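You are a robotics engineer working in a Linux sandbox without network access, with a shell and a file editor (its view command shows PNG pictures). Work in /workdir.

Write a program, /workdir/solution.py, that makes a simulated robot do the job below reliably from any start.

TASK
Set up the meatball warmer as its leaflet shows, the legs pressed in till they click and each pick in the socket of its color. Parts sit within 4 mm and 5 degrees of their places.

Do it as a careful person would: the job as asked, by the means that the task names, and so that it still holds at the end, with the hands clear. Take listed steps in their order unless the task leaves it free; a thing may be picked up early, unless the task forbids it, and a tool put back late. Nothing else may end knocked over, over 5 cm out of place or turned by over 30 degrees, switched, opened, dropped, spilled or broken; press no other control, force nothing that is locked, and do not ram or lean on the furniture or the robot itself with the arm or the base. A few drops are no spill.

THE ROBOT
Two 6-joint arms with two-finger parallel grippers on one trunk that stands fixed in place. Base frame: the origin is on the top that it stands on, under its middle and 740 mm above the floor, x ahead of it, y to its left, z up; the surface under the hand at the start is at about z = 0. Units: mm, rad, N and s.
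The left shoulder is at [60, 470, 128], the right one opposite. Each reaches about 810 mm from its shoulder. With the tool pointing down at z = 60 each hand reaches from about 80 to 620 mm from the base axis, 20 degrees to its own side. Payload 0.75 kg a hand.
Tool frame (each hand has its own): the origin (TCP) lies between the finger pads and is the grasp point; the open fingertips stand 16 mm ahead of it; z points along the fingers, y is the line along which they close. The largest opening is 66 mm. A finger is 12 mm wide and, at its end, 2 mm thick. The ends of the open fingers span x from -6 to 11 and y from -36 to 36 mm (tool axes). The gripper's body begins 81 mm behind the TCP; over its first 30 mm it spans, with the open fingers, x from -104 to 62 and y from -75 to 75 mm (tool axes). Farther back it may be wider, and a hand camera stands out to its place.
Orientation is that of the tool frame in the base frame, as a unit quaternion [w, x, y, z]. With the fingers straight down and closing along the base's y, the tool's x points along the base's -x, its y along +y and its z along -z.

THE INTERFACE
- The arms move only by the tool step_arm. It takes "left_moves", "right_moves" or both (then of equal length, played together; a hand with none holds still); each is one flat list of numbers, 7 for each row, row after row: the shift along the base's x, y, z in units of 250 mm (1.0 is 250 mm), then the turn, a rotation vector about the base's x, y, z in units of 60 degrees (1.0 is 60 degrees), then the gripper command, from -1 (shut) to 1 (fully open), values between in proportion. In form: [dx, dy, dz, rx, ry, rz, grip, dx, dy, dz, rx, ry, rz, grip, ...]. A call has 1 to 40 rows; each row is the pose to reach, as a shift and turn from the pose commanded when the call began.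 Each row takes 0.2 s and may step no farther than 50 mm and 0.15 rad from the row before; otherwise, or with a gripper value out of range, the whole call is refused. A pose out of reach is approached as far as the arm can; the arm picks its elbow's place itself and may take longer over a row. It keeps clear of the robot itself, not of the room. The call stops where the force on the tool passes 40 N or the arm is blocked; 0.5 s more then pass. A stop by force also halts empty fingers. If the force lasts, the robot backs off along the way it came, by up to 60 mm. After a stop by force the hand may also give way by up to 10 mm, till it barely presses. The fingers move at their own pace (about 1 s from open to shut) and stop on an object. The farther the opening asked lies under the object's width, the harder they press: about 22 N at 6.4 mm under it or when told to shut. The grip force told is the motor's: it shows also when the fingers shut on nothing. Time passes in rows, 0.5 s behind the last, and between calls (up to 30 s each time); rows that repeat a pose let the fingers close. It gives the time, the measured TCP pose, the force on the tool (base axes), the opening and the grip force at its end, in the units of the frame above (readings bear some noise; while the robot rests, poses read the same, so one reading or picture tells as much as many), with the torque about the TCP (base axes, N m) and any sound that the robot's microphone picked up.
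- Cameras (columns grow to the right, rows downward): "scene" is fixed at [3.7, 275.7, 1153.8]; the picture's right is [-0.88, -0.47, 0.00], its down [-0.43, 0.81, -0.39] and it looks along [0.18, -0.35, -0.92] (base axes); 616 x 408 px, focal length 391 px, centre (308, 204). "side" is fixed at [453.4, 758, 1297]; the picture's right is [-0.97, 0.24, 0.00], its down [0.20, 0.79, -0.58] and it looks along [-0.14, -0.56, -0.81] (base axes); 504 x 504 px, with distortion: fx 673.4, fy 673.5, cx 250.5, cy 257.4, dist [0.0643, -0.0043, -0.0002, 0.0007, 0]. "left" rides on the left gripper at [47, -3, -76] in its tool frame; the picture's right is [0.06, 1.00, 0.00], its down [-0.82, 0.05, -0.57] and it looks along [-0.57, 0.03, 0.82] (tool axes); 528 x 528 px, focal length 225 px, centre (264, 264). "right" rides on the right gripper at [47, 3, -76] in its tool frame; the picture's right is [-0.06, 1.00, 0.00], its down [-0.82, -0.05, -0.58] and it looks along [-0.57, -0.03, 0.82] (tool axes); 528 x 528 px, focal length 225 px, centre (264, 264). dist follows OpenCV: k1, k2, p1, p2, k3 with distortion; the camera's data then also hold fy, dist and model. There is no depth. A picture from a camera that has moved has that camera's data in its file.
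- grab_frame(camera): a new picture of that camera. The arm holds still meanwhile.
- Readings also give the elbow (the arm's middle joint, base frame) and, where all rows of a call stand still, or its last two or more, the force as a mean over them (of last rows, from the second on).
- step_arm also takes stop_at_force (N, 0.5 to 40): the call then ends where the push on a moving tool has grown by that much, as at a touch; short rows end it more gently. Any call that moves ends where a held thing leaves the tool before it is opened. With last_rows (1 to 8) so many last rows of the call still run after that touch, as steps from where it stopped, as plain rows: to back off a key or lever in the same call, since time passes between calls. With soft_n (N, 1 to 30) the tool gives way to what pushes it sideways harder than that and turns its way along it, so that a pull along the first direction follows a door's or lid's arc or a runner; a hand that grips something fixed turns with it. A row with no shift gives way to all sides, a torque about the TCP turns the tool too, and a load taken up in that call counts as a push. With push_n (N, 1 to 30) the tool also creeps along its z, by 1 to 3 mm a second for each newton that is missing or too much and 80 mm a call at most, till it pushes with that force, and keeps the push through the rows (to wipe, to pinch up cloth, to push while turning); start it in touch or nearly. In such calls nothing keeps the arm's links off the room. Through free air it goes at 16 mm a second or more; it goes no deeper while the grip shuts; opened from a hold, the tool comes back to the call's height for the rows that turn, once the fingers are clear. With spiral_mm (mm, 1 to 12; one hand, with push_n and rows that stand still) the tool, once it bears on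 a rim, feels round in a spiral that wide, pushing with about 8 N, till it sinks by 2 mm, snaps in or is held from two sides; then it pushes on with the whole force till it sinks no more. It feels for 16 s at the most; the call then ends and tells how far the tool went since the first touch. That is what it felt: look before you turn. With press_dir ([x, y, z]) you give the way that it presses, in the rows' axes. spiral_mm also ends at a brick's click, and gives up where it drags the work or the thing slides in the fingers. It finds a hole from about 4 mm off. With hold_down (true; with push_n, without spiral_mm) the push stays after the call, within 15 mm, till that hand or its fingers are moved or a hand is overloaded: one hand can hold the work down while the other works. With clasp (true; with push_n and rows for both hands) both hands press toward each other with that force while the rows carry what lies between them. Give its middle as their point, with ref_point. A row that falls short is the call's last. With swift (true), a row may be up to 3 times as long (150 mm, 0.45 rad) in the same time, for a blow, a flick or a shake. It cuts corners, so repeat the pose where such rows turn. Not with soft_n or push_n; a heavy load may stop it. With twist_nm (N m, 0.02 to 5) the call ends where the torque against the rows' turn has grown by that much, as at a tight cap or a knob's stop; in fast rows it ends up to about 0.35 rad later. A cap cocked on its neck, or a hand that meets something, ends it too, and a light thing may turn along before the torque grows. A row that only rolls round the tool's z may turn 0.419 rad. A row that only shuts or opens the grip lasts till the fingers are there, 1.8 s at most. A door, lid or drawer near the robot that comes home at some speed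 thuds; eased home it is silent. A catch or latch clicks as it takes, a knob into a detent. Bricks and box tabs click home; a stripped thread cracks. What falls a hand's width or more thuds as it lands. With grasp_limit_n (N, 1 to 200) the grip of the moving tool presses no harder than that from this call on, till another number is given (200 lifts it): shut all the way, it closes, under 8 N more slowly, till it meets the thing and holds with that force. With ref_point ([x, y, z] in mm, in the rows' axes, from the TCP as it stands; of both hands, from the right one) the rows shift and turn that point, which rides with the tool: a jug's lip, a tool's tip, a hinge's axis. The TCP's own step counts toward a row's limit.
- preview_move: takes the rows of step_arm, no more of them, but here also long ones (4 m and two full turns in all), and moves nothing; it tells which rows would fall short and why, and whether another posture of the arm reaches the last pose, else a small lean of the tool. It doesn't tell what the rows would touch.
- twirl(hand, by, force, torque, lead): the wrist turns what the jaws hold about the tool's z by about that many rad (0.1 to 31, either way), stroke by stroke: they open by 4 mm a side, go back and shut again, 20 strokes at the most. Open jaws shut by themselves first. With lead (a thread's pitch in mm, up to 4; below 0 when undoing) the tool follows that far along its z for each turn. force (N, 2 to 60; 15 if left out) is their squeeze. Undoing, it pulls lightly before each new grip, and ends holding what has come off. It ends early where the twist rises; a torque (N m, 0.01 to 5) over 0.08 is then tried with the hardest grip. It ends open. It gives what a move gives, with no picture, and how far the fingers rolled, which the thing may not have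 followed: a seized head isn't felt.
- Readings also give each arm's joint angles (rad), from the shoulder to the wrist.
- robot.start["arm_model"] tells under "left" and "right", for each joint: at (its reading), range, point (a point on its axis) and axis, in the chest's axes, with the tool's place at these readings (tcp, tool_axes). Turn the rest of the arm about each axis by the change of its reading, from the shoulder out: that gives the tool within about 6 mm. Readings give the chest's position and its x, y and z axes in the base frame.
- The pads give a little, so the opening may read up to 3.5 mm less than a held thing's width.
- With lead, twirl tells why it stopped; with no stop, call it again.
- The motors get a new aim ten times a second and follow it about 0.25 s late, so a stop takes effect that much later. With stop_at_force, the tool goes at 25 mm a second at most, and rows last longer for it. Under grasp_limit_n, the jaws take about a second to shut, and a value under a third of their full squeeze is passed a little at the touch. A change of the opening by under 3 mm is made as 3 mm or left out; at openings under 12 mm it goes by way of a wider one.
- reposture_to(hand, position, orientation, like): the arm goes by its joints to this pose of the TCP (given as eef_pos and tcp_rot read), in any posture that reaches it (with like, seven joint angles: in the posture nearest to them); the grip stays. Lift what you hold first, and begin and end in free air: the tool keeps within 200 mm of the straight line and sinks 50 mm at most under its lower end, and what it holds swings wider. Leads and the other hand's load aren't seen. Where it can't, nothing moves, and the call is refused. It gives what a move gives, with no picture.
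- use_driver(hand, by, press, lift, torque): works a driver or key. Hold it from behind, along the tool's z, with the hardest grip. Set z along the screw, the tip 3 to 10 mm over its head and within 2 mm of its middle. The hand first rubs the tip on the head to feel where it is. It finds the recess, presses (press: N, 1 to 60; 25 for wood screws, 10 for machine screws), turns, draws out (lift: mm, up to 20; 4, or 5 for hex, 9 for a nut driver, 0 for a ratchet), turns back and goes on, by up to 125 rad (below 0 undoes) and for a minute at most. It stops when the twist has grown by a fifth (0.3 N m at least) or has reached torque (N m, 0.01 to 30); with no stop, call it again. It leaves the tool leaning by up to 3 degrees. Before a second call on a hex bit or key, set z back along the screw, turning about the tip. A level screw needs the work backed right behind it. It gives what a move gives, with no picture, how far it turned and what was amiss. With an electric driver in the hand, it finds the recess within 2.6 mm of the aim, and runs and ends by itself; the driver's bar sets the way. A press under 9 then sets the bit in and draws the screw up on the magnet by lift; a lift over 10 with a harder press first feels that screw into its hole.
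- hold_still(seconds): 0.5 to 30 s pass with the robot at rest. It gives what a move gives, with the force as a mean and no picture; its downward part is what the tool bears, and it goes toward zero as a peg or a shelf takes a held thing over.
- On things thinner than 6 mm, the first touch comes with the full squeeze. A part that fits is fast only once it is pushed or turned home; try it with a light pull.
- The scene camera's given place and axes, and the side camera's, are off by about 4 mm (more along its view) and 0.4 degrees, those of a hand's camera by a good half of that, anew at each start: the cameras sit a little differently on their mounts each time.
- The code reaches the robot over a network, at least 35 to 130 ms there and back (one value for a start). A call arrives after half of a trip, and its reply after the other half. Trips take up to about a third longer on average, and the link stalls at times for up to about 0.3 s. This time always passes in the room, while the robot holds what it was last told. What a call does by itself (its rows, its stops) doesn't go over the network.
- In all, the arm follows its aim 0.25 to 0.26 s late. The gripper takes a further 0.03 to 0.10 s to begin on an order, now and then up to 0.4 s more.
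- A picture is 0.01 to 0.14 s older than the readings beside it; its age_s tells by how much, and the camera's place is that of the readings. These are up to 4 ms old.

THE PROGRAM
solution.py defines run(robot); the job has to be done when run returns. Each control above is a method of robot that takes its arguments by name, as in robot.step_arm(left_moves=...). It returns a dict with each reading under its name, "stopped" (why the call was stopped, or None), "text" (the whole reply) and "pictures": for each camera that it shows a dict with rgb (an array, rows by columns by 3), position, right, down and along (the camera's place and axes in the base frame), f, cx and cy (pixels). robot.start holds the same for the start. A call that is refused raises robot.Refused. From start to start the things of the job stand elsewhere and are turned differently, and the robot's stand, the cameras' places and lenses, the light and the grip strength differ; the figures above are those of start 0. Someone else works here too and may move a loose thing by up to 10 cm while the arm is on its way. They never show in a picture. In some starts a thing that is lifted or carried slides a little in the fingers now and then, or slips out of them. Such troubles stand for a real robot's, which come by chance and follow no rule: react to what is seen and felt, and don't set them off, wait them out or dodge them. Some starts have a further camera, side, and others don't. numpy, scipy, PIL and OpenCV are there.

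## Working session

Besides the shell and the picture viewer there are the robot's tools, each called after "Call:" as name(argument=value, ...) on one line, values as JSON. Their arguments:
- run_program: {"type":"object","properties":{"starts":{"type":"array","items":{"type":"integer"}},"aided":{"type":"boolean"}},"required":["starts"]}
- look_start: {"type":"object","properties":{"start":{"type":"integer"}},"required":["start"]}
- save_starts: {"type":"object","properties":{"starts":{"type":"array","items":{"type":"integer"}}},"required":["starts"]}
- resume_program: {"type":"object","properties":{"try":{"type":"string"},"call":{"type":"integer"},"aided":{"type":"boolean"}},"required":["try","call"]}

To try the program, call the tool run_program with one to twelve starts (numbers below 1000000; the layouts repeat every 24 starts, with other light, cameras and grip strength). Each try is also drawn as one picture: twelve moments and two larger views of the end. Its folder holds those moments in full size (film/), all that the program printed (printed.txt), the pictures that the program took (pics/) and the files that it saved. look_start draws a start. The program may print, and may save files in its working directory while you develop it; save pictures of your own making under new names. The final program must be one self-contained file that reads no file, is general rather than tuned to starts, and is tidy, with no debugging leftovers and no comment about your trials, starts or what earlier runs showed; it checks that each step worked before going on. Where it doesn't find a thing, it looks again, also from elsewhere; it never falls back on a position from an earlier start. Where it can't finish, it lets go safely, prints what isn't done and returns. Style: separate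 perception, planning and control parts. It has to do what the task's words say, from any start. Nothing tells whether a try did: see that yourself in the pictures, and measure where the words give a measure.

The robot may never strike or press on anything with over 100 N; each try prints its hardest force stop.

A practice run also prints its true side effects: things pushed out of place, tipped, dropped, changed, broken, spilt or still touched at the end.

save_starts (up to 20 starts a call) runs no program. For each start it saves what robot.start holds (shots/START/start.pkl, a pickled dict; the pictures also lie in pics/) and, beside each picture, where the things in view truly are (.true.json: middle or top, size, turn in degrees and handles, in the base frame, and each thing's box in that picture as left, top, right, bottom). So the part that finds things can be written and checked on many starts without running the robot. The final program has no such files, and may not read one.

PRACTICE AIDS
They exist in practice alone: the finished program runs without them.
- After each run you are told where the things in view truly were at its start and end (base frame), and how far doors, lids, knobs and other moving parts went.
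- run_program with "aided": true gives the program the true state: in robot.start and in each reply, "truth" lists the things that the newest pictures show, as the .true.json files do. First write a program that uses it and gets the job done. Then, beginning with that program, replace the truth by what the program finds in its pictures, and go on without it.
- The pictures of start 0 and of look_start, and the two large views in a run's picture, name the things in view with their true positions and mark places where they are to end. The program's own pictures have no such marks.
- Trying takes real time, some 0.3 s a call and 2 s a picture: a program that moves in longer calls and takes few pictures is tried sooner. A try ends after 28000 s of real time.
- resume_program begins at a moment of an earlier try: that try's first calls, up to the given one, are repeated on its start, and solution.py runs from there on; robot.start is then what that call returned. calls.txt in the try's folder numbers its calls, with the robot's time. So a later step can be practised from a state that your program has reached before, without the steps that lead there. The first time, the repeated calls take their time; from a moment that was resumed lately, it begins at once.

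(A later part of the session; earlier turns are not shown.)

```bash
cd /workdir && cat src/g_job.py
```

```text
# --------------------------------------------------------------------------------------------
# The job
# --------------------------------------------------------------------------------------------

PADS = pose([3, 0, 10])      # in the tool's frame


@dataclass
class Load:
    """A part in the fingers."""
    part: Part
    grasp: Grasp
    frame: np.ndarray        # in the tool's frame
    origin: np.ndarray       # where it was taken from


class Job:
    ATTEMPTS = 10
    CRUISING_HEIGHT = 110.0
    PRESS_LIMIT = 33.0

    def __init__(self, robot):
        self.robot = robot
        self.calibration = Calibration({side: inverse(reading_pose(robot.start, side))
                                        @ camera_pose(robot.start["pictures"][side]) for side in SIDES})
        self.arms = {side: Arm(robot, side, self.calibration) for side in SIDES}
        self.scene = Scene(self.calibration)
        self.planner = Planner(self.scene, self.calibration, self.arms)
        self.arm = self.arms["right"]      # the one at work; the other is parked
        self.grasp = None                  # from when the fingers go down to a part until they are clear again
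        self.load = None
        self.greys = {side: np.ones(3) for side in SIDES}
        self.sockets = {}
        self.seats = {}

    # ---- getting about

    def travel(self, ends, rest=1, beyond=None):
        """Goes to the first of these tool poses that it can get to and, later, on to the pose beyond it."""
        arm, load = self.arm, self.load
        spheres = loaded_spheres(arm.width, load.part.kind.shape, load.frame) if load else hand_spheres(arm.width)
        obstacles = self.planner.obstacles(arm.side)
        for index, end in enumerate(ends[:24]):
            onward = [straight(end, beyond[index])] if beyond else []
            floor = (end[2, 3] - 15 if load else self.CRUISING_HEIGHT) * (flat_distance(arm.tool, end) > 110)
            for strokes in islice(self.planner.routes(arm.side, arm.tool, end, spheres, obstacles, floor), 0, 9, 3):
                verdict = arm.preview(strokes + onward)
                if "short" not in verdict:
                    arm.follow(strokes, Arm.CARRYING if load else Arm.FAST, rest)
                    return index
                if "no clear posture" in verdict:
                    break
        raise NoWay(f"the {arm.side} arm finds no way")

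    def park(self):
        self.travel([pose([x, 440 * OUTWARD[self.arm.side], z], DOWN) for x, z in ((290, 230), (330, 270))], rest=0)

    def use(self, side):
        if side != self.arm.side:
            self.park()
            self.arm = self.arms[side]

    def sides_for(self, point):
        """Both arms, the one first that is handier for a point."""
        return sorted(SIDES, key=lambda side: np.linalg.norm(point - SHOULDERS[side]) - 230 * (side == self.arm.side))

    # ---- looking

    def look(self):
        arm = self.arm
        view = self.calibration.view(arm.side, take_picture(self.robot, arm.side), arm.width)
        view.grey = self.greys[arm.side]
        if flat_distance(view.tool, self.scene.board) < 200:
            held = [(self.load.part.kind.shape, view.tool @ self.load.frame)] if self.load else []
            self.scene.register(view, held)
        return view

    def tour(self, stops):
        """Shows points to the hand camera and pauses at each; stops are (point, distance, yaw, lean)."""
        side = self.arm.side
        if self.arm.opening < MAX_OPENING:
            self.arm.grip(MAX_OPENING)
        for target, distance, yaw, lean in stops:
            wanted = tool_axes(heading(target - SHOULDERS[side]) + yaw * DEG, lean * DEG)
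            try:
                self.travel(self.planner.viewpoints(side, target, distance, self.planner.obstacles(side),
                                                    lambda tool: 3 * np.linalg.norm(tool[:3, :3] - wanted)))
            except NoWay:
                continue
            yield

    def spot_board(self, camera):
        self.calibration.expect_board(find_board(View(take_picture(self.robot, camera))).frame)

    def learn_from_board(self, scale):
        """Takes pictures all round the board and learns the arm's errors; gives them if the board showed."""
        arm, calibration, pictures, readings = self.arm, self.calibration, [], []
        target = apply(self.scene.board, [0, 20 * OUTWARD[arm.side], 20])
        stops = (290, 0, 15), (220, -60, 0), (200, -60, 40), (240, 0, 55), (190, 0, 20), (260, 60, 40), (200, 80, 10)
        for _ in self.tour((target, distance * scale, yaw, lean) for distance, yaw, lean in stops):
            pictures.append(take_picture(self.robot, arm.side))
            readings.append(reading_pose(arm.reading, arm.side))
        if pictures:
            calibration.fit_mount(arm.side, pictures, readings)
        found = sum(calibration.learn(calibration.view(arm.side, picture, arm.width)) for picture in pictures)
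        return pictures if found >= 4 else []

    def calibrate(self):
        """Calibrates the arm at work, from farther off if the board does not show; gives views of the board."""
        arm, fixed_cameras = self.arm, sorted(set(self.robot.start["pictures"]) - set(SIDES))
        for scale, camera in zip((1, 1.2, 1.4), cycle(fixed_cameras)):
            views = [self.calibration.view(arm.side, picture, arm.width) for picture in self.learn_from_board(scale)]
            if views:
                self.greys[arm.side] = board_grey(views, self.scene.board)
                for view in views:
                    view.grey = self.greys[arm.side]
                return views
            self.park()
            if not self.calibration.sightings:
                self.spot_board(camera)
        raise Trouble(f"the {arm.side} camera does not find the board")

    def survey(self, thorough=False):
        """Views of the arm's side of the table; a thorough survey takes in the middle and the rim as well."""
        stops = [(420, 230, 30), (280, 220, 30), (150, 260, 0), (140, 340, 30), (210, 460, 0), (300, 430, 0),
                 (430, 430, 0)]
        if thorough:
            stops += [(540, 400, 0), (500, 150, -30), (380, 60, 0), (260, 60, 30), (170, 70, 0)]
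        outward = OUTWARD[self.arm.side]
        return [self.look() for _ in self.tour((np.array([x, y * outward, 10]), 290, yaw * outward, 5)
                                               for x, y, yaw in stops)]

    def inspect(self, target, distance):
        """Views of a point from two sides."""
        for side in self.sides_for(target):
            self.use(side)
            views = [self.look() for _ in self.tour((target, distance, yaw, 25) for yaw in (-40, 40))]
            if views:
                return views
        raise NoWay("no arm gets to a viewpoint")

    def prepare(self):
        """Calibrates both arms and finds the sockets' colours, the trays and the parts."""
        self.spot_board("scene")
        views = {}
        for side in SIDES:
            self.use(side)
            views[side] = self.calibrate()
        self.sockets = socket_colours(views["left"] + views["right"], self.scene.board)
        for side in SIDES:
            self.use(side)
            views[side] = self.survey()
        self.scene.trays = [find_tray(views[side], self.scene.board, OUTWARD[side]).frame for side in SIDES]
        for part in self.scene.parts:
            side = "left" if part.kind in (POTS, LIDS, RINGS) else "right"
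            part.frame = self.scene.search(part, views[side], part.kind.rests[:1])

    def hunt(self, part):
        """Searches for a lost part: first round the places where it is guessed, then all over the table."""
        for guess in part.guesses:
            point = apply(guess, part.kind.shape.centre)
            part.frame = self.scene.search_round(part, self.inspect(point, 270), point)
            if part.frame is not None:
                return
        views = []
        for side in (self.arm.side, OTHER_SIDE[self.arm.side]):
            self.use(side)
            views += self.survey(thorough=True)
            part.frame = self.scene.search(part, views, part.kind.rests)
            if part.frame is not None:
                return
        raise Trouble(f"the {part} is nowhere to be seen")

    def locate(self, part):
        """Measures a part from nearby, after a search if it is not where it was; gives the views."""
        for _ in range(3):
            if part.frame is None:
                self.hunt(part)
            views = self.inspect(part.centre, 135 + part.kind.shape.radius)
            frame, merit = self.scene.identify(part, views, part.frame)
            if merit > Scene.GOOD_MERIT and self.scene.colour_share(part, views, frame) > 0.2:
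                part.frame, part.guesses = frame, []
                self.scene.refresh(views, part)
                return views
            part.frame, part.guesses = None, [part.frame]
        raise Trouble(f"the {part} is not seen clearly")

    def measure_load(self, by_tip=False):
        """Makes sure that the part is still in the fingers and looks how it lies there; gives the view."""
        load = self.load
        if not self.grips():
            raise Trouble(f"the {load.part} has slipped out")
        view = self.look()
        frame, merit = self.scene.follow_in_hand(load.part, view, view.tool @ load.frame, view.tool @ PADS, by_tip)
        if merit > Scene.LEAST_MERIT:
            load.frame = inverse(view.tool) @ frame
        return view

    # ---- taking and putting

    def grab(self, part, moves, views):
        """Closes the fingers on a part in the first of these ways that there is a route to."""
        arm = self.arm
        try:
            move = moves[self.travel([move.hover for move in moves],
                                     beyond=[move.start @ move.grasp.tool for move in moves])]
        except NoWay:
            part.mishaps.update({move.grasp for move in moves})
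            raise
        grasp, view = move.grasp, self.look()
        seen, _ = self.scene.measure(part, views + [view], move.start, spread([1.5, 1.5, 0.7], [0.3, 0.3, 2]))
        if self.scene.measure(part, [view], seen, spread(0.7, 0.7))[1] < Scene.LEAST_MERIT:
            raise Trouble(f"the {part} has been moved")
        part.frame, self.grasp = seen, grasp
        tool = inverse(view.correction) @ seen @ grasp.tool
        arm.grip(grasp.opening)
        arm.home_in(shifted(tool, way_up(tool) * 7), way_up(tool), PADS[:3, 3], min(1.2, grasp.margin / 3))
        arm.go(shifted(tool, way_up(tool) * 2.5))
        arm.go(tool)
        arm.grip(0)
        if not self.grips():
            part.mishaps[grasp] += 1
            raise Trouble(f"the fingers missed the {part}")
        frame = inverse(view.correction @ arm.tool) @ seen
        frame[1, 3] = inverse(grasp.tool)[1, 3]
        return Load(part, grasp, frame, seen)

    def grips(self):
        return -4.5 < self.arm.width - self.grasp.width < 2.5 and self.arm.width > 0.3

    def take(self, part, moves, views):
        self.load, part.frame = self.grab(part, moves, views), None
        self.arm.go(raised(self.arm.tool, 20))
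        self.measure_load()

    def let_go(self):
        arm, grasp = self.arm, self.grasp
        self.load = None
        with suppress(Trouble):      # the move is cut short if the part leaves the fingers
            arm.relax()
        arm.grip(max(grasp.opening, arm.width + 4))
        arm.go(shifted(arm.tool, way_up(arm.tool) * (grasp.hover + 15)))
        self.grasp = None

    def carry(self, seat, heights):
        """Brings the part in the fingers over a seat, at the first height in reach; gives its pose in the seat."""
        arm, load = self.arm, self.load
        held = replace(load.grasp, tool=inverse(load.frame))
        options = (self.planner.handholds(arm.side, load.part, seat.frame, held)
                   or self.planner.handholds(arm.side, load.part, seat.frame, load.grasp))
        goals = [goal for _, goal in options[:8]]
        if flat_distance(arm.tool @ load.frame, seat.frame) < 20:
            goals.sort(key=lambda goal: np.linalg.norm(goal - arm.tool @ load.frame))
        return goals[self.travel([raised(goal, seat.depth + height) @ held.tool
                                  for height in heights for goal in goals]) % len(goals)]

    def put(self, seat):
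        """Sets the part in the fingers down on a seat."""
        arm, load = self.arm, self.load
        part = load.part
        # A single camera judges depth least well, so later tries aim a little nearer or farther.
        for aside in (0, 0, 0.9, -0.9, 0):
            if part.kind.shape.radius > 50:      # a long part that has turned in the fingers needs more room
                self.carry(seat, (55, 35, 16))
                self.measure_load(by_tip=part.kind is PICKS and not load.grasp.blind)
            goal = self.carry(seat, (16,))
            view = self.measure_load()
            seated = inverse(view.correction) @ goal @ inverse(load.frame)
            seated = shifted(seated, aside * np.cross(seated[:3, 1], UP))
            arm.home_in(raised(seated, seat.depth + 3), UP, load.frame[:3, 3], 0.6)
            if self.lower(raised(seated, seat.proud), seat.depth + 3 - seat.proud, 2.5 if seat.final else 7):
                part.frame = goal
                self.let_go()
                return
            arm.go(raised(seated, seat.depth + 16))
        raise Trouble(f"the {part} does not go into its place")

    def lower(self, seated, start, tolerance):
        """Sinks the tool from a height over a pose; tells whether it got near enough."""
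        for height in [*np.linspace(start, -1.2, int(start / 4.5) + 2)[1:], -4.5]:
            self.arm.go(raised(seated, height), touching=True)
            gap = self.arm.tool[2, 3] - seated[2, 3]
            if height < 0 and gap < tolerance:
                return True
            if gap > height + tolerance + 4:
                break
        return False

    def press(self, part, seat, moves, views):
        """Pushes a part that stands in its seat home; tells whether it clicked."""
        arm, standing = self.arm, self.grab(part, moves, views).origin
        upright = pose(seat.frame[:3, 3], levelled(standing)[:3, :3])
        home = upright @ inverse(standing) @ arm.tool
        with suppress(Trouble):      # a stop by force ends the push as well
            for depth in range(0, 46, 3):
                arm.go(raised(home, -depth), touching=True)
                if arm.heard_click or arm.push > self.PRESS_LIMIT:
                    break
        clicked, part.frame = arm.heard_click, upright
        self.let_go()
        return clicked

    def recover(self, seat):
        """Gets the hand empty and clear after trouble on the way to a seat."""
        arm, load = self.arm, self.load
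        if load:
            load.part.mishaps[load.grasp] += 1
            arm.grip(0)
            if self.grips():
                self.set_aside()
        if self.load:
            fallen = arm.tool @ load.frame
            near = [frame for frame in (seat.frame, load.origin) if flat_distance(frame, fallen) < 40]
            load.part.guesses = near + [self.scene.at_rest(load.part.kind, fallen)]
        if self.grasp:
            self.let_go()

    def set_aside(self):
        """Puts the part in the fingers back where it was or, failing that, on a free place."""
        def seats():
            yield Seat(load.origin, depth=12)
            yield from self.planner.stopovers(load.part, (self.arm.side, [load.grasp]))

        load = self.load
        for seat in seats():
            if self.load:
                with suppress(Trouble):
                    self.put(seat)
                    return

    # ---- the steps

    def advance(self, part, seat):
        """Looks at a part and does the next thing that it needs; tells whether it is in its seat."""
        views = self.locate(part)
        error = seat.error(part.kind, part.frame)
        if error < 1 and not seat.proud:
            return True
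        pressing = seat.proud and error < 3
        side, moves, target = self.planner.plan(part, seat, self.arm.side, PRESS_GRASPS if pressing else None)
        if side != self.arm.side:
            self.use(side)
            views = []
        if pressing:
            sunk = part.frame[2, 3] < seat.frame[2, 3] + seat.proud / 2
            return self.press(part, seat, moves, views) or sunk
        self.take(part, moves, views)
        self.put(target)
        return False

    def assemble(self, part, seat):
        """Brings a part into its seat and makes sure that it is there."""
        self.seats[part], part.placed = seat, False
        for _ in range(self.ATTEMPTS):
            try:
                if self.advance(part, seat):
                    part.placed = True
                    return
            except Trouble as trouble:
                print(f"Trying again, as {trouble}.")
                with suppress(Trouble):
                    self.recover(seat)
        raise Trouble(f"the {part} does not get into its place")

    def fit(self, kind, place, height, depth, proud=0.0, colour=None):
        """Assembles the next part of a kind at a place on the board; gives where it came to sit."""
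        part = next(part for part in self.scene.parts
                    if part.kind is kind and part not in self.seats and colour in (None, part.colour))
        self.assemble(part, Seat(self.scene.board @ pose([*place, height]), depth, proud))
        return apply(inverse(self.scene.board), part.frame[:3, 3])[:2]

    def review(self):
        """Looks over the finished warmer from both sides and sets right what has shifted on top of it."""
        views = []
        for side in (self.arm.side, OTHER_SIDE[self.arm.side]):
            self.use(side)
            views += self.inspect(apply(self.scene.board, [0, 80 * OUTWARD[side], 120]), 230)
        for part, seat in list(self.seats.items()):
            if part.placed and part.kind in (LIDS, PICKS) and not self.scene.still_there(part, views):
                with suppress(Trouble):
                    self.assemble(part, seat)

    def set_up(self):
        """The leaflet's steps."""
        for cup in [self.fit(CUPS, place, 21, 3.3) for place in CUP_SEATS]:
            self.fit(TEA_LIGHTS, cup, 25.3, 9.3)
        for place in sorted(LEG_SEATS, key=lambda place: -place[1]):
            self.fit(LEGS, place, 22.3, 12, proud=2)
        ring = self.fit(RINGS, (0, 0), 84.8, 8)
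        # Aiming halfway back to the middle keeps the offsets in the stack from adding up.
        pot = self.fit(POTS, ring / 2, 86.4, 9)
        self.fit(LIDS, pot / 2, 148.4, 7)
        for colour, place in sorted(self.sockets.items(), key=lambda socket: (-socket[1][1], -socket[1][0])):
            with suppress(Trouble):
                self.fit(PICKS, place, 21.7, 26.8, colour=colour)
        self.review()


def run(robot):
    job = Job(robot)
    try:
        job.prepare()
        job.set_up()
    except Trouble as trouble:
        print(f"Stopping, as {trouble}.")
    with suppress(Trouble):
        job.park()
    missing = [str(part) for part in job.scene.parts if not part.placed]
    print(f"Not done, as not in place: {', '.join(missing)}." if missing else "The warmer is set up.")
```

```bash
cd /workdir && cat src/e_planning.py src/f_control.py
```

```text
# --------------------------------------------------------------------------------------------
# Planning
# --------------------------------------------------------------------------------------------

SIDES = ("left", "right")
OTHER_SIDE = {"left": "right", "right": "left"}
OUTWARD = {"left": 1, "right": -1}
FOREARM_SHAPE = Shape(tubes=[(0, 0, 0, 40, -30, FOREARM)])
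FOREARM_SPHERES = np.array([[0, 0, z, 36] for z in range(0, 301, 50)])
LINE_OF_SIGHT = unit(np.array([-0.09, 0, 1]))    # through the middle of a hand camera's free field
FAR = 40.0
# The robot tends to refuse poses in which a hand reaches into these.
SHOULDER_ZONES = Shape(tubes=[(x, y, 0, 112, 0, 78) for x, y, _ in SHOULDERS.values()])


class Trouble(Exception):
    """A step did not go as planned."""


class NoWay(Trouble):
    """An arm can't get to where it is wanted."""


@dataclass(eq=False)
class Grasp:
    tool: np.ndarray     # in the part's frame
    width: float
    hover: float         # how far the hand comes down onto it
    cost: float = 0.0
    margin: float = 6.0  # between the part and each finger on the way down
    blind: bool = False  # the hand camera can't see the end that goes into the seat

    @property
    def opening(self):
        return self.width + 2 * self.margin


def pinch(middle, lowest, lean, radius=0.0, yaw=0.0):
    """A tool pose whose pads centre on a height and whose tips reach down to another.

    The fingers close along a line through the part's axis, on a spot at this radius from it.
    """
    depth = (middle - lowest - 5 * abs(np.sin(lean * DEG))) / np.cos(lean * DEG)
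    return (pose(axes=rot_z(yaw * DEG)) @ pose([0, radius, middle], tool_axes(0, lean * DEG))
            @ pose([0.085 * depth - 3.6, 0, depth - 16.2]))


def rim_grasps(middle, lowest, radius, yaws, width, hover, leans):
    return [Grasp(pinch(middle, lowest, lean, radius * side, yaw + 90 * side), width, hover, abs(lean - 6) / 40)
            for side, yaw, lean in product((-1, 1), yaws, leans)]


def lying_grasp(width, along, lean, yaw, roll=0, **options):
    """A grasp across a lying rod; with yaw 0 the rod's foot is on the hand camera's side."""
    depth = max(width / 2 - 1.8, 3.5) - abs(roll) / 20
    tool = pose([0, 0, along], rot_z(roll * DEG) @ rot_y(-90 * DEG)) @ pinch(0.8, -depth, lean, yaw=yaw)
    return Grasp(tool, width, 30, **options)


GRASPS = {
    CUPS: [Grasp(pinch(10.5, 6, lean), 45.6, 26, abs(lean - 5) / 40 + (6 - margin) / 6, margin)
           for lean in (-25, -12, 0, 12, 25) for margin in (6, 3.5)],
    TEA_LIGHTS: [Grasp(pinch(16.5, 11.5, lean), 37.8, 26, abs(lean - 5) / 40 + (6 - margin) / 6, margin)
                 for lean in (-25, -12, 0, 12, 25) for margin in (6, 3.5)],
    LEGS: [Grasp(pinch(40, 28, lean), 14.6, 54, abs(lean - 12) / 30) for lean in (0, 12, 24)]
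    + [lying_grasp(14.6, 46, lean, 0, cost=2) for lean in (-44, -35)]
    + [lying_grasp(14.6, 40, lean, 0, blind=True) for lean in (-15, 10, 35)],
    RINGS: rim_grasps(5, 1, 51.3, (30, 45, 60, 75, 90), 17.8, 28, (-10, 0, 10, 20, 30)),
    POTS: rim_grasps(58, 45, 56.4, (45, 60, 75, 90, 105, 120, 135), 2.8, 42, (-10, 0, 10, 20, 30)),
    LIDS: [Grasp(pinch(36, 27, lean), 27.6, 34, abs(lean - 25) / 60) for lean in (10, 25, 40)],
    PICKS: [lying_grasp(11.4, 88, lean, 0, cost=(lean + 44) / 10) for lean in (-44, -38)]
    + [lying_grasp(11.4, 92, lean, yaw, cost=abs(lean - 10) / 60, blind=True)
       for lean, yaw in product((-20, 0, 20, 40), (0, 180))],
}
# For rods that have fallen into a tight spot.
RESCUE_GRASPS = {
    kind: [lying_grasp(width, along, lean, yaw, roll, cost=abs(lean) / 60 + abs(roll) / 20, margin=3.5, blind=True)
           for (width, along), lean, yaw, roll in product(spots, (-45, -25, 0, 25, 45), (0, 180), (0, -20, 20))]
    for kind, spots in ((LEGS, [(14.6, along) for along in (20, 38, 55)]),
                        (PICKS, [(3, 20), (3, 42), (3, 64), (11.4, 82), (11.4, 100), (11.4, 117)]))
}
# The fingertips stand on a leg's shoulder, with its pin between them.
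PRESS_GRASPS = [Grasp(pinch(66, 63, lean), 6.6, 22, abs(lean) / 4, margin=2.2) for lean in (0, 8)]


@dataclass
class Seat:
    """Where a part is to be set down."""
    frame: np.ndarray
    depth: float = 0.0      # how far it sinks in from where it first meets the seat
    proud: float = 0.0      # how far it stays above the seat until it is pressed in
    final: bool = True

    def error(self, kind, frame):
        """How far a pose is off, as the largest share of what is allowed."""
        nearest = min(kind.alike(self.frame), key=lambda option: np.linalg.norm(option - frame))
        turn = np.arccos(min(1, frame[:3, 2] @ nearest[:3, 2]))
        if kind.symmetry and kind is not PICKS:
            turn = np.linalg.norm(to_twist(inverse(nearest) @ frame)[3:])
        # A pick leans as far as its socket lets it, so it is judged at the socket's mouth.
        mark, lean = (UP * 26, 8) if kind is PICKS else (kind.shape.centre, 4)
        shift = apply(frame, mark) - apply(nearest, mark)
        return max(np.hypot(*shift[:2]) / 3.2, abs(shift[2]) / 2, turn / (lean * DEG))


@dataclass
class Move:
    grasp: Grasp
    start: np.ndarray    # the part's poses
    end: np.ndarray
    cost: float

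    @property
    def hover(self):
        tool = self.start @ self.grasp.tool
        return shifted(tool, way_up(tool) * self.grasp.hover)


def dots(points):
    """Spheres of no size."""
    return np.c_[points, np.zeros(len(points))]


def loaded_spheres(width, shape, frame):
    """The hand's spheres, and points for a part that it holds."""
    return np.r_[hand_spheres(width), dots(apply(frame, shape.skin))]


def way_up(tool):
    """The direction nearest to up in which the fingers slide past what lies between them."""
    return unit(UP - tool[2, 1] * tool[:3, 1])


def gaps_to(tools, spheres, obstacles):
    """The gap between spheres that ride on the tool and each obstacle, at each tool pose."""
    tools = np.array(tools)
    points = (spheres[:, :3] @ tools[:, :3, :3].transpose(0, 2, 1) + tools[:, None, :3, 3]).reshape(-1, 3)
    radii = np.tile(spheres[:, 3], len(tools))
    gaps = np.full((len(obstacles), len(points)), FAR)
    for row, (shape, frame) in zip(gaps, obstacles):
        near = np.linalg.norm(points - apply(frame, shape.centre), axis=1) < shape.radius + radii + FAR
        if near.any():
            row[near] = np.minimum(shape.distance(apply(inverse(frame), points[near])) - radii[near], FAR)
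    return gaps.reshape(len(obstacles), len(tools), -1).min(2)


def clearance(tools, spheres, obstacles):
    return gaps_to(tools, spheres, obstacles).min(0)


def forearm_gaps(side, joints, obstacles):
    things = [obstacle for obstacle in obstacles if obstacle[0] is not ROBOT_BODY]
    return clearance([forearm_frame(side, angles) for angles in joints], FOREARM_SPHERES, things)


class Planner:
    """Chooses grasps, viewpoints and routes that the arms reach and that touch nothing."""
    TRAVEL_GAP = 14.0
    AWKWARD = 12.0

    def __init__(self, scene, calibration, arms):
        self.scene, self.calibration, self.arms = scene, calibration, arms
        self.random = np.random.default_rng(0)
        self.handy_spots = []

    def obstacles(self, side, without=None):
        other = self.arms[OTHER_SIDE[side]]
        return self.scene.obstacles(without) + [(hand_shape(MAX_OPENING), other.tool),
                                                (FOREARM_SHAPE, forearm_frame(other.side, other.joints))]

    def room(self, side, tool):
        """How far a pose keeps the joints from their limits, the arm from the trunk and the elbow from the wall."""
        joints, board = self.calibration.joints(side, tool), self.scene.board
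        elbow = SHOULDERS[side] + rot_z(joints[0])[:, 0] * UPPER_ARM[2] * np.sin(joints[1])
        return min(joint_room(joints), 2 * (WAIST_INWARD + joints[0] * OUTWARD[side]),
                   ((elbow - board[:3, 3]) @ board[:3, 1] - RIGHT_WALL - 45) / 100)

    def handholds(self, side, part, frame, grasp):
        """The ways to have a grasp on a part at a pose, as (cost, the part's pose), the cheapest first."""
        options, tools = [], []
        for option in part.kind.alike(frame):
            tool = option @ grasp.tool
            way = [shifted(tool, way_up(tool) * height) for height in (0, 10, grasp.hover, grasp.hover + 35)]
            room = min(self.room(side, way[0]), self.room(side, way[2])) if tool[2, 2] < -0.2 else 0
            if room > 0.03:
                turn = wrap(heading(-tool[:3, 0]) - heading(tool[:3, 3] - SHOULDERS[side]))
                options.append((0.14 / room + 0.12 * abs(turn) + 4 * max(0, 0.15 - self.room(side, way[3])), option))
                tools += way
        if not options:
            return []
        obstacles = self.scene.obstacles(part)
        gaps = gaps_to(tools, hand_spheres(grasp.opening), [(SHOULDER_ZONES, pose())] + obstacles)
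        zone_gaps, *gaps = gaps.reshape(len(gaps), -1, 4).min(2)
        if np.min(gaps, axis=0).max() < 0.3:
            return []
        joints = [self.calibration.joints(side, tool) for tool in tools[::4]]
        gaps = np.vstack([*gaps, forearm_gaps(side, joints, obstacles) - 5]).T
        return sorted(((cost + (1.5 / (gap + 0.5)).sum() + max(0, 8 - zone_gap) / 4, option)
                       for (cost, option), gap, zone_gap in zip(options, gaps, zone_gaps) if gap.min() > 0.3),
                      key=lambda option: option[0])

    def moves(self, side, part, start, seat, grasps=None):
        """The ways for one arm to take a part from a pose to a seat, the cheapest first."""
        moves = []
        for grasp in grasps or GRASPS[part.kind]:
            takes = self.handholds(side, part, start, grasp)
            puts = self.handholds(side, part, seat.frame, grasp) if takes else []
            extra = grasp.cost + 2 * part.mishaps[grasp] + self.AWKWARD * (grasp.blind and seat.final)
            moves += [Move(grasp, frame, puts[0][1], extra + cost + puts[0][0]) for cost, frame in takes[:8:2] if puts]
        return sorted(moves, key=lambda move: move.cost)

    def plan(self, part, seat, working, grasps=None):
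        """An arm, its ways to move a part, and where to: the seat, or a place to take it anew from."""
        options = [(moves[0].cost + 0.5 * (side != working), side, moves, seat) for side in SIDES
                   if (moves := self.moves(side, part, part.frame, seat, grasps))]
        if not grasps and not any(cost < self.AWKWARD for cost, *_ in options):
            options += self._detours(part, seat, GRASPS[part.kind])
        if not grasps and not options:
            options += self._detours(part, seat, RESCUE_GRASPS.get(part.kind, []))
        for _, side, moves, target in sorted(options, key=lambda option: option[0]):
            moves = list(islice((move for move in moves[:16]
                                 if grasps or self._has_route(side, part, move, target)), 6))
            if moves:
                return side, moves, target
        raise Trouble(f"no grasp takes the {part} to its place")

    def _detours(self, part, seat, grasps):
        """Options that lay the part down somewhere, for the same or the other arm to take it anew."""
        puts = {side: [grasp for grasp in GRASPS[part.kind]
                       if not grasp.blind and self.handholds(side, part, seat.frame, grasp)] for side in SIDES}
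        for first in SIDES:
            holds = [(grasp.cost + 2 * part.mishaps[grasp] + options[0][0], grasp) for grasp in grasps
                     if (options := self.handholds(first, part, part.frame, grasp))]
            takes = [grasp for _, grasp in sorted(holds, key=lambda hold: hold[0])[:10]]
            for second in (side for side in SIDES if takes and puts[side]):
                for rest in self.stopovers(part, (second, puts[second]), (first, takes)):
                    there = self.moves(first, part, part.frame, rest, takes)
                    onward = self.moves(second, part, rest.frame, seat)
                    if any(self._has_route(second, part, move, seat) for move in onward[:2]):
                        yield there[0].cost + onward[0].cost + 3, first, there, rest

    def _has_route(self, side, part, move, seat):
        """Whether a way for the loaded hand turns up after a short search."""
        start, end = raised(move.start @ move.grasp.tool, 20), raised(move.end @ move.grasp.tool, seat.depth + 16)
        spheres = loaded_spheres(move.grasp.width, part.kind.shape, inverse(move.grasp.tool))
        return any(self.routes(side, start, end, spheres, self.scene.obstacles(part), bows=60))

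    def stopovers(self, part, *hands):
        """Free places to lay a part at which each hand (side, grasps) has one of its grasps, the handiest first."""
        def rated(spots):
            return [(cost, spot) for spot in spots if (cost := self._unhandiness(part, spot, hands)) < np.inf]

        def handiest(options):
            return sorted(options, key=lambda option: option[0])[:5]

        options = rated(self.handy_spots)
        for _ in range(60):
            if len(options) < 15:
                options += rated(self.random.uniform((130, -450, -np.pi), (500, 450, np.pi), (1000, 3)))
        options = handiest(options)
        for scale in (1, 0.7, 0.4):
            options = [handiest([option] + rated(option[1] + scale * self.random.normal(0, (12, 15, 0.2), (30, 3))))[0]
                       for option in options]
        self.handy_spots += [spot for _, spot in options]
        return [Seat(self._laid(part.kind, spot), depth=4, final=False) for _, spot in handiest(options)]

    def _laid(self, kind, spot):
        """A part's pose when it lies with its middle on a spot (x, y, heading)."""
        rest = kind.rests[-1]
        return (pose([*spot[:2], self.scene.ground(spot[None, :2])[0]], rot_z(spot[2]))
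                @ shifted(rest, -apply(rest, kind.shape.centre) * [1, 1, 0]))

    def _unhandiness(self, part, spot, hands):
        """What it costs the hands to have a part on a spot; infinite unless the spot is level, free and in reach."""
        if any(np.linalg.norm(spot[:2] - SHOULDERS[side][:2]) > 680 for side, _ in hands):
            return np.inf
        frame = self._laid(part.kind, spot)
        if not self.scene.on_the_flat(part.kind, frame, 10):
            return np.inf
        total = 0
        for side, grasps in hands:
            total += min((grasp.cost + cost for grasp in grasps
                          for cost, _ in self.handholds(side, part, frame, grasp)), default=np.inf)
            if total == np.inf:
                return total
        return total if clearance([frame], dots(part.kind.shape.skin), self.scene.others(part)) > 20 else np.inf

    def routes(self, side, start, end, spheres, obstacles, floor=0, bows=250):
        """Lists of strokes (up, across and down) from one pose to another that stay clear, the plainest first."""
        ends = np.array([start, end])
        end_gaps = clearance(ends, spheres, obstacles)
        least_room = min(0, self.room(side, start), self.room(side, end)) - 0.03
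        # Near its ends a route may keep as close to things as it would high above them, or at last as they do.
        allowances = clearance([raised(tool, 200) for tool in ends], spheres, obstacles), end_gaps
        for beside, (heights, sweep) in product(allowances, self._sweeps(side, ends[:, 2, 3].min(), floor, bows)):
            over_start, over_end = (raised(tool, max(0, height - tool[2, 3])) for tool, height in zip(ends, heights))
            if min(self.room(side, over_start), self.room(side, over_end)) < least_room:
                continue
            strokes = [straight(start, over_start), sweep(over_start, over_end), straight(over_end, end)]
            up, across, down = ([stroke(0)] + waypoints(stroke, 25, 0.2) for stroke in strokes)
            away = np.linalg.norm(np.array(across)[:, None, :2, 3] - ends[:, :2, 3], axis=2)
            needed = np.r_[np.full(len(up), min(end_gaps[0] - 1.5, 4)),
                           np.minimum((beside - 1.5 + 0.2 * away).min(1), self.TRAVEL_GAP),
                           np.full(len(down), min(end_gaps[1] - 1.5, 4))]
            tools = up + across + down
            if (all(self.room(side, tool) > least_room for tool in across[::2])
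                    and (clearance(tools, spheres, obstacles) > needed).all()
                    and self._arm_follows(side, tools, obstacles)):
                yield strokes

    def viewpoints(self, side, target, distance, obstacles, cost):
        """Tool poses that show a point to the hand camera, the cheapest first."""
        radial = heading(target - SHOULDERS[side])
        offset = self.calibration.mounts[side][:3, 3] + distance * LINE_OF_SIGHT
        options = []
        for turn, lean in product(np.arange(-120, 121, 30) * DEG, np.arange(-30, 61, 15) * DEG):
            axes = tool_axes(radial + turn, lean)
            tool = pose(target - axes @ offset, axes)
            room = self.room(side, tool)
            if room > 0.05:
                options.append((cost(tool) + 0.15 * abs(turn) + max(0, 0.25 - room), tool))
        tools = [tool for _, tool in sorted(options, key=lambda option: option[0])]
        gaps = clearance(tools, hand_spheres(MAX_OPENING), obstacles) if tools else []
        return [tool for tool, gap in zip(tools, gaps) if gap > 20
                and forearm_gaps(side, [self.calibration.joints(side, tool)], obstacles) > 12]

    def _arm_follows(self, side, tools, obstacles):
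        """Whether the joints run smoothly through these poses, and the forearm stays clear."""
        joints = [self.calibration.joints(side, tool) for tool in tools]
        gaps = forearm_gaps(side, joints, obstacles)
        return np.abs(np.diff(joints, axis=0)).max() < 0.55 and gaps.min() > min(10, gaps[0] - 2, gaps[-1] - 2)

    def _sweeps(self, side, lowest, floor, bows):
        """Ways across with the heights of their ends: straight, by the joints, and then ever wider bows."""
        def by_joints(start, end, bow=0.0):
            first, last = (self.calibration.joints(side, tool) for tool in (start, end))
            return lambda share: self.calibration.tool(side, first + share * (last - first)
                                                       + bow * np.sin(np.pi * share))

        heights = lowest + np.array([0, 12, 25, 40, 60, 85, 115, 150, 200, 260])
        for levels in (heights[heights >= floor], heights[heights < floor]):
            for sweep, height in product((straight, by_joints), levels):
                yield (height, height), sweep
        random = np.random.default_rng(0)
        for width in np.minimum(0.3 + np.arange(bows) / 120, 1):
            bow = width * random.normal([0, -0.15, 0, 0, 0, 0], [0.15, 0.2, 0.25, 0.2, 0.3, 0.2])
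            yield lowest + 160 * width * random.random(2), partial(by_joints, bow=bow)


# --------------------------------------------------------------------------------------------
# Control
# --------------------------------------------------------------------------------------------

def reading_pose(reading, side):
    w, x, y, z = reading[f"{side}_tcp_rot"]
    return pose(reading[f"{side}_eef_pos"], Rotation.from_quat([x, y, z, w]).as_matrix())


def take_picture(robot, camera):
    return robot.grab_frame(camera=camera)["pictures"][camera]


class Arm:
    """Moves one tool to true poses, in spite of the friction and the sag of its joints.

    Friction makes each joint trail its aim by a fixed slack, so the aim is put ahead by that much
    whenever a joint has to move. What remains is taken up by reckoning the aim anew from the readings.
    """
    SAG = np.array([0, 0.45, 0.45, 0, 0, 0]) * DEG
    LEAST_MOVE = 0.04 * DEG
    FAST, CARRYING, SLOW = (34, 0.12), (24, 0.09), (5, 0.03)

    def __init__(self, robot, side, calibration):
        self.robot, self.side, self.calibration = robot, side, calibration
        self.reading = robot.start
        self.aim = self.joints + self.SAG
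        self.opening = MAX_OPENING

    @property
    def joints(self):
        return solve_joints(self.side, reading_pose(self.reading, self.side))

    @property
    def tool(self):
        return self.calibration.tool(self.side, self.joints)

    @property
    def width(self):
        return self.reading[f"{self.side}_width"]

    @property
    def push(self):
        return np.linalg.norm(self.reading[f"{self.side}_force"])

    @property
    def heard_click(self):
        return any(sound in str(self.reading.get("heard")) for sound in ("snap", "click"))

    def slack(self, joints):
        reach = np.linalg.norm((forward(self.side, joints)[:3, 3] - SHOULDERS[self.side])[:2])
        return np.array([0.12, np.clip(0.0014 * reach, 0.3, 0.75), 0.36, 0.13, 0.15, 0.14]) * DEG

    def follow(self, strokes, pace, rest=0, touching=False):
        """Runs along strokes; touching says that the tool may be held back at their end."""
        tools = [tool for stroke in strokes for tool in waypoints(stroke, *pace)]
        aims, moved, lead = self._aims(tools)
        self._play(aims + aims[-1:] * rest)
        if not touching:
            joints, slack = self.joints, self.slack(self.joints)
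            reckoned = np.where(moved, joints + lead, np.clip(self.aim, joints - slack, joints + slack))
            self.aim = self.aim + (1 if len(aims) > 5 else 0.7) * (reckoned - self.aim)

    def go(self, tool, touching=False):
        self.follow([straight(self.tool, tool)], self.SLOW, touching=touching)

    def home_in(self, target, way, point, tolerance):
        """Comes down a line to a pose in shrinking steps, till a point of the tool is near enough to the line."""
        for attempt in range(3):
            if attempt or (self.tool[:3, 3] - target[:3, 3]) @ way > 12:
                self.go(shifted(target, way * (8 + 3 * attempt)))
            for height in (4, 2.4, 1.4, 0.6, 0, -0.4):
                self.go(shifted(target, way * height))
                miss = np.linalg.norm(np.cross(apply(self.tool, point) - apply(target, point), way))
                if height < 3 and miss < tolerance:
                    return
            if miss < 1.6 * tolerance:
                return

    def relax(self):
        """Ends any push of the tool on what it touches."""
        self._play([self.joints])

    def grip(self, opening):
        self.opening = min(opening, MAX_OPENING)
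        self._play([self.aim])

    def preview(self, strokes):
        """What the robot says about following these strokes."""
        tools = [tool for stroke in strokes for tool in waypoints(stroke, 80, 0.4)] or [self.tool]
        try:
            return self.robot.preview_move(**self._rows([self.calibration.joints(self.side, tool)
                                                         for tool in tools[-40:]]))["text"]
        except self.robot.Refused:
            return ""

    def _aims(self, tools):
        anchor = self.joints
        lead, moved, aims = self.aim - anchor, np.zeros(6, bool), [self.aim]
        for tool in tools:
            goal = self.calibration.joints(self.side, tool)
            moves = np.abs(goal - anchor) > self.LEAST_MOVE
            lead = np.where(moves, np.sign(goal - anchor) * self.slack(goal), lead)
            anchor, moved = np.where(moves, goal, anchor), moved | moves
            steps = steps_between(self._commanded(aims[-1]), self._commanded(anchor + lead), 46, 0.14)
            aims += list(np.linspace(aims[-1], anchor + lead, int(steps) + 2)[1:])
        return aims[1:] or aims, moved, lead

    def _commanded(self, aim):
        return forward(self.side, aim - self.SAG)

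    def _rows(self, aims):
        start, turn, rows = self._commanded(self.aim), np.zeros(3), []
        for tool in map(self._commanded, aims):
            before, turn = turn, rotation_vector(tool[:3, :3] @ start[:3, :3].T)
            if np.linalg.norm(turn - before) > np.pi:      # past half a turn: keep on the same way round
                turn -= 2 * np.pi * unit(turn)
            rows += [*(tool[:3, 3] - start[:3, 3]) / 250, *turn / (60 * DEG), 2 * self.opening / MAX_OPENING - 1]
        return {f"{self.side}_moves": [float(value) for value in rows]}

    def _play(self, aims):
        for batch in np.array_split(aims, (len(aims) + 39) // 40):
            try:
                self.reading = self.robot.step_arm(**self._rows(batch))
            except self.robot.Refused as refusal:
                raise Trouble(f"the {self.side} arm refused a move ({refusal})") from refusal
            self.aim = batch[-1]
            if self.reading["stopped"] or "out of reach" in self.reading["text"]:
                self.aim = self.joints + self.SAG
                raise Trouble(f"the {self.side} arm was stopped ({self.reading['stopped'] or 'out of reach'})")
```

```bash
cd /workdir && ls runs | grep 022 && cat runs/022_start2035/printed.txt | head -30 && ls runs/022_start2035/pics | grep png | sed -n '60,130p' | tr '\n' ' ' && cat src/b_shapes.py | sed -n 120,220p
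```

```text
022_start2023
022_start2030
022_start2031
022_start2032
022_start2035
022_start2037
022_start2038
022_start2039
Trying again, as the right arm was stopped (stopped in row 7 (right hand): the held thing left the tool; the commanded pose is now the measured one).
Trying again, as the leg is not seen clearly.
Trying again, as the leg is not seen clearly.
Trying again, as the leg has been moved.
Trying again, as no grasp takes the leg to its place.
Trying again, as the leg is not seen clearly.
Trying again, as the leg is not seen clearly.
Trying again, as the leg is not seen clearly.
Trying again, as the leg is not seen clearly.
Stopping, as the leg does not get into its place.
Not done, as not in place: pot, lid, pot ring, leg, red pick, orange pick, yellow pick, green pick, blue pick, white pick.
297_right.png 300_right.png 304_right.png 307_right.png 310_right.png 320_right.png 323_right.png 343_right.png 346_right.png 352_left.png 372_right.png 375_right.png 378_right.png 387_right.png 390_right.png 403_right.png 406_right.png 409_right.png 430_right.png 435_right.png 438_right.png 447_right.png 458_right.png 461_right.png 465_right.png 468_right.png 472_right.png 481_right.png 485_right.png 498_right.png 501_right.png 504_right.png 507_right.png 511_right.png 514_right.png 517_right.png 520_right.png 523_right.png 526_right.png 529_right.png 532_right.png 535_right.png 538_right.png 541_right.png 544_right.png 551_left.png 554_left.png 557_left.png 560_left.png 564_left.png 567_left.png 570_left.png 573_left.png 577_left.png 580_left.png 583_left.png 586_left.png 590_left.png 593_left.png 596_left.png 599_left.png 603_left.png 606_left.png 609_left.png 612_left.png 615_left.png 619_left.png 622_left.png 625_left.png 628_left.png 631_left.png         lines =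 []
        facing, corner = np.array([eye < low, eye > high]), np.array([low, high])
        for along, a, b in ((0, 1, 2), (1, 2, 0), (2, 0, 1)):
            for i, j in ((0, 0), (0, 1), (1, 0), (1, 1)):
                if facing[i, a] != facing[j, b]:
                    ends = corner.copy()
                    ends[:, a], ends[:, b] = corner[i, a], corner[j, b]
                    lines.append(edge_line(*ends, max(5, int((high - low)[along] / 4))))
        return lines


def finger_shape(opening):
    """The outlines of both fingertips, in the tool's frame."""
    lines = []
    for side in (-1, 1):
        tip, toe, heel, back = (np.array([[8.6, 1.5, 16.05], [-1.4, 0, 16.2], [-26.3, 6.9, -52.3],
                                          [15.5, 17.7, -19.7]]) + [0, opening / 2, 0]) * [1, side, 1]
        end = np.array([tip[0], toe[1], tip[2]])
        lines += [edge_line(toe + 0.05 * (heel - toe), toe + 0.8 * (heel - toe)),
                  edge_line(tip + 0.08 * (back - tip), back, 20),
                  edge_line(end + 0.15 * (toe - end), toe + 0.15 * (end - toe), 6)]
    return Shape(lines)


def hand_shape(opening):
    """Boxes round the fingers, the gripper's body, its camera and the wrist."""
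    boxes = [((-25, -75, -105), (30, 75, -75)), ((30, -25, -100), (62, 25, -66)),
             ((-108, -25, -140), (-25, 25, -95)), ((-32, -32, -230), (32, 32, -105))]
    for front, back in ((0, 7), (7, 18), (18, 36), (36, 62), (62, 91)):
        low, high = max(-1.4 - 0.37 * back, -30), min(8.6 + 0.2 * back, 26)
        inside, outside = opening / 2, opening / 2 + min(1.5 + 0.45 * back, 24)
        boxes += [((low, inside, 16.2 - back), (high, outside, 16.2 - front)),
                  ((low, -outside, 16.2 - back), (high, -inside, 16.2 - front))]
    return Shape(boxes=boxes)


def hand_spheres(opening):
    """Spheres (x, y, z, radius) that fill the hand, its bulky end with room to spare."""
    spheres = [[x, y, -92, 24] for x in (-10, 15) for y in (-58, -25, 25, 58)]
    spheres += [[50, -10, -80, 24], [50, 10, -80, 24], [-84, 0, -122, 34], [-45, 0, -122, 34]]
    spheres += [[0, 0, z, 40] for z in (-140, -180, -215)]
    for back in (1, 3.5, 7, 11, 16, 23, 32, 43, 56, 72):
        radius = min(0.75 + 0.24 * back, 12)
        across = np.linspace(-1.6 - 0.37 * back + radius, 8.8 + 0.2 * back - radius, 3)
        spheres += [[x, side * (opening / 2 + radius), 16.2 - back, radius] for x in across for side in (-1, 1)]
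    return np.array(spheres)


# The board's frame: on the table under its middle, x away from the lettering.
BOARD_HALF, BOARD_TOP = np.array([89.8, 134.8]), 20.0
CUP_SEATS = [np.array([8.0, y]) for y in (27, -27)]
LEG_SEATS, LEG_SOCKET_TOP = spread_round(66, 3), 34.4
PICK_SEATS, PICK_SOCKET_TOP = [np.array([x, y]) for y in (-115.0, 115.0) for x in (55, 0, -55)], 48.5


def board_shape():
    corners = [[*(BOARD_HALF * sign), BOARD_TOP] for sign in ((1, 1), (-1, 1), (-1, -1), (1, -1))]
    shape = Shape([edge_line(corners[k - 1], corners[k]) for k in range(4)])
    for seat in CUP_SEATS:
        shape.lines += [edge_circle(*seat, 24.3, 26.45, 1)[::2], edge_circle(*seat, 24.3, 24.4, -1)[::2]]
    for seat in LEG_SEATS:
        shape.lines += [edge_circle(*seat, LEG_SOCKET_TOP, 9.3, 1), edge_circle(*seat, 33.5, 4.7, -1)]
        shape.tubes.append((*seat, 4.7, 9.3, 27, LEG_SOCKET_TOP))
    for seat in PICK_SEATS:
        shape.lines += [edge_circle(*seat, PICK_SOCKET_TOP, 8.4), edge_circle(*seat, 46.4, 2.3, -1)]
        shape.tubes.append((*seat, 5.5, 8.4, BOARD_TOP, PICK_SOCKET_TOP))
    return shape


BOARD = board_shape()

TRAY_HALF, TRAY_TOP = np.array([164.0, 128.8]), 10.0
TRAY = Shape([edge_line([*(TRAY_HALF * a), TRAY_TOP], [*(TRAY_HALF * b), TRAY_TOP], 40)
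              for a, b in (((1, 1), (-1, 1)), ((-1, 1), (-1, -1)), ((-1, -1), (1, -1)))])

CUP = Shape([edge_circle(0, 0, z, radius) for z, radius in ((13.65, 22.83), (12.1, 20.1), (4.4, 19.8), (0.3, 22.8))],
            [(0, 0, 19.9, 22.8, 6, 13.5), (0, 0, 19.9, 22.8, 0, 7), (0, 0, 0, 22.8, 0, 4.2)])
TEA_LIGHT = Shape([edge_circle(0, 0, 20.6, 18.9), edge_circle(0, 0, 0, 18.9)], [(0, 0, 0, 18.9, 0, 20.6)])
LEG = Shape([edge_circle(0, 0, z, radius) for z, radius in ((70.6, 2), (69.1, 3.3), (62.4, 7.3), (12.3, 7.3))],
            [(0, 0, 0, 3.35, 61, 69.1), (0, 0, 0, 7.3, 12.3, 62.4), (0, 0, 0, 4.4, 0, 13)])
LID = Shape([edge_circle(0, 0, z, radius) for z, radius in ((9.1, 58.85), (42.4, 12), (30.3, 13.8))],
            [(0, 0, 0, 13.8, 30, 40.5), (0, 0, 0, 58.5, 7, 9), (0, 0, 0, 53, 0, 7), (0, 0, 0, 42, 9, 15),
             (0, 0, 0, 24, 15, 21)])
POT = Shape([edge_circle(0, 0, 69.2, 57.5, 1), edge_circle(0, 0, 69.2, 55, -1), edge_circle(0, 0, 9.7, 56.9)],
            [(0, 0, 55, 57.8, 10, 69), (0, 0, 0, 56.8, 9.7, 12), (0, 0, 0, 41, 0, 7)],
            [((57, -15.6, 51), (77.8, 15.6, 60)), ((-77.8, -15.6, 51), (-57, 15.6, 60))])
PICK = Shape([edge_circle(0, 0, -0.2, 0.55)], [(0, 0, 0, 1.45, 6, 76), (0, 0, 0, 0.5, 0, 6)],
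             [((-5.66, -5.66, 75.1), (5.66, 5.66, 124.3))], [(-0.3, 6, 0.55, 1.5)])


def ring_shape():
    shape = Shape([edge_circle(0, 0, z, radius) for z, radius in ((9, 60.25), (9, 43.8), (1.9, 42.4), (0, 60.25))],
                  [(0, 0, 42.4, 60.2, 0, 7.5)])
    for lug in LEG_SEATS:
        rim = edge_circle(*lug, 8.8, 10.3)
        shape.lines += [rim[np.linalg.norm(rim[:, :2], axis=1) > 61], edge_circle(*lug, 8.8, 5.7)]
        shape.tubes.append((*lug, 4.2, 10.3, 0, 7.5))
    return shape


RING = ring_shape()
```

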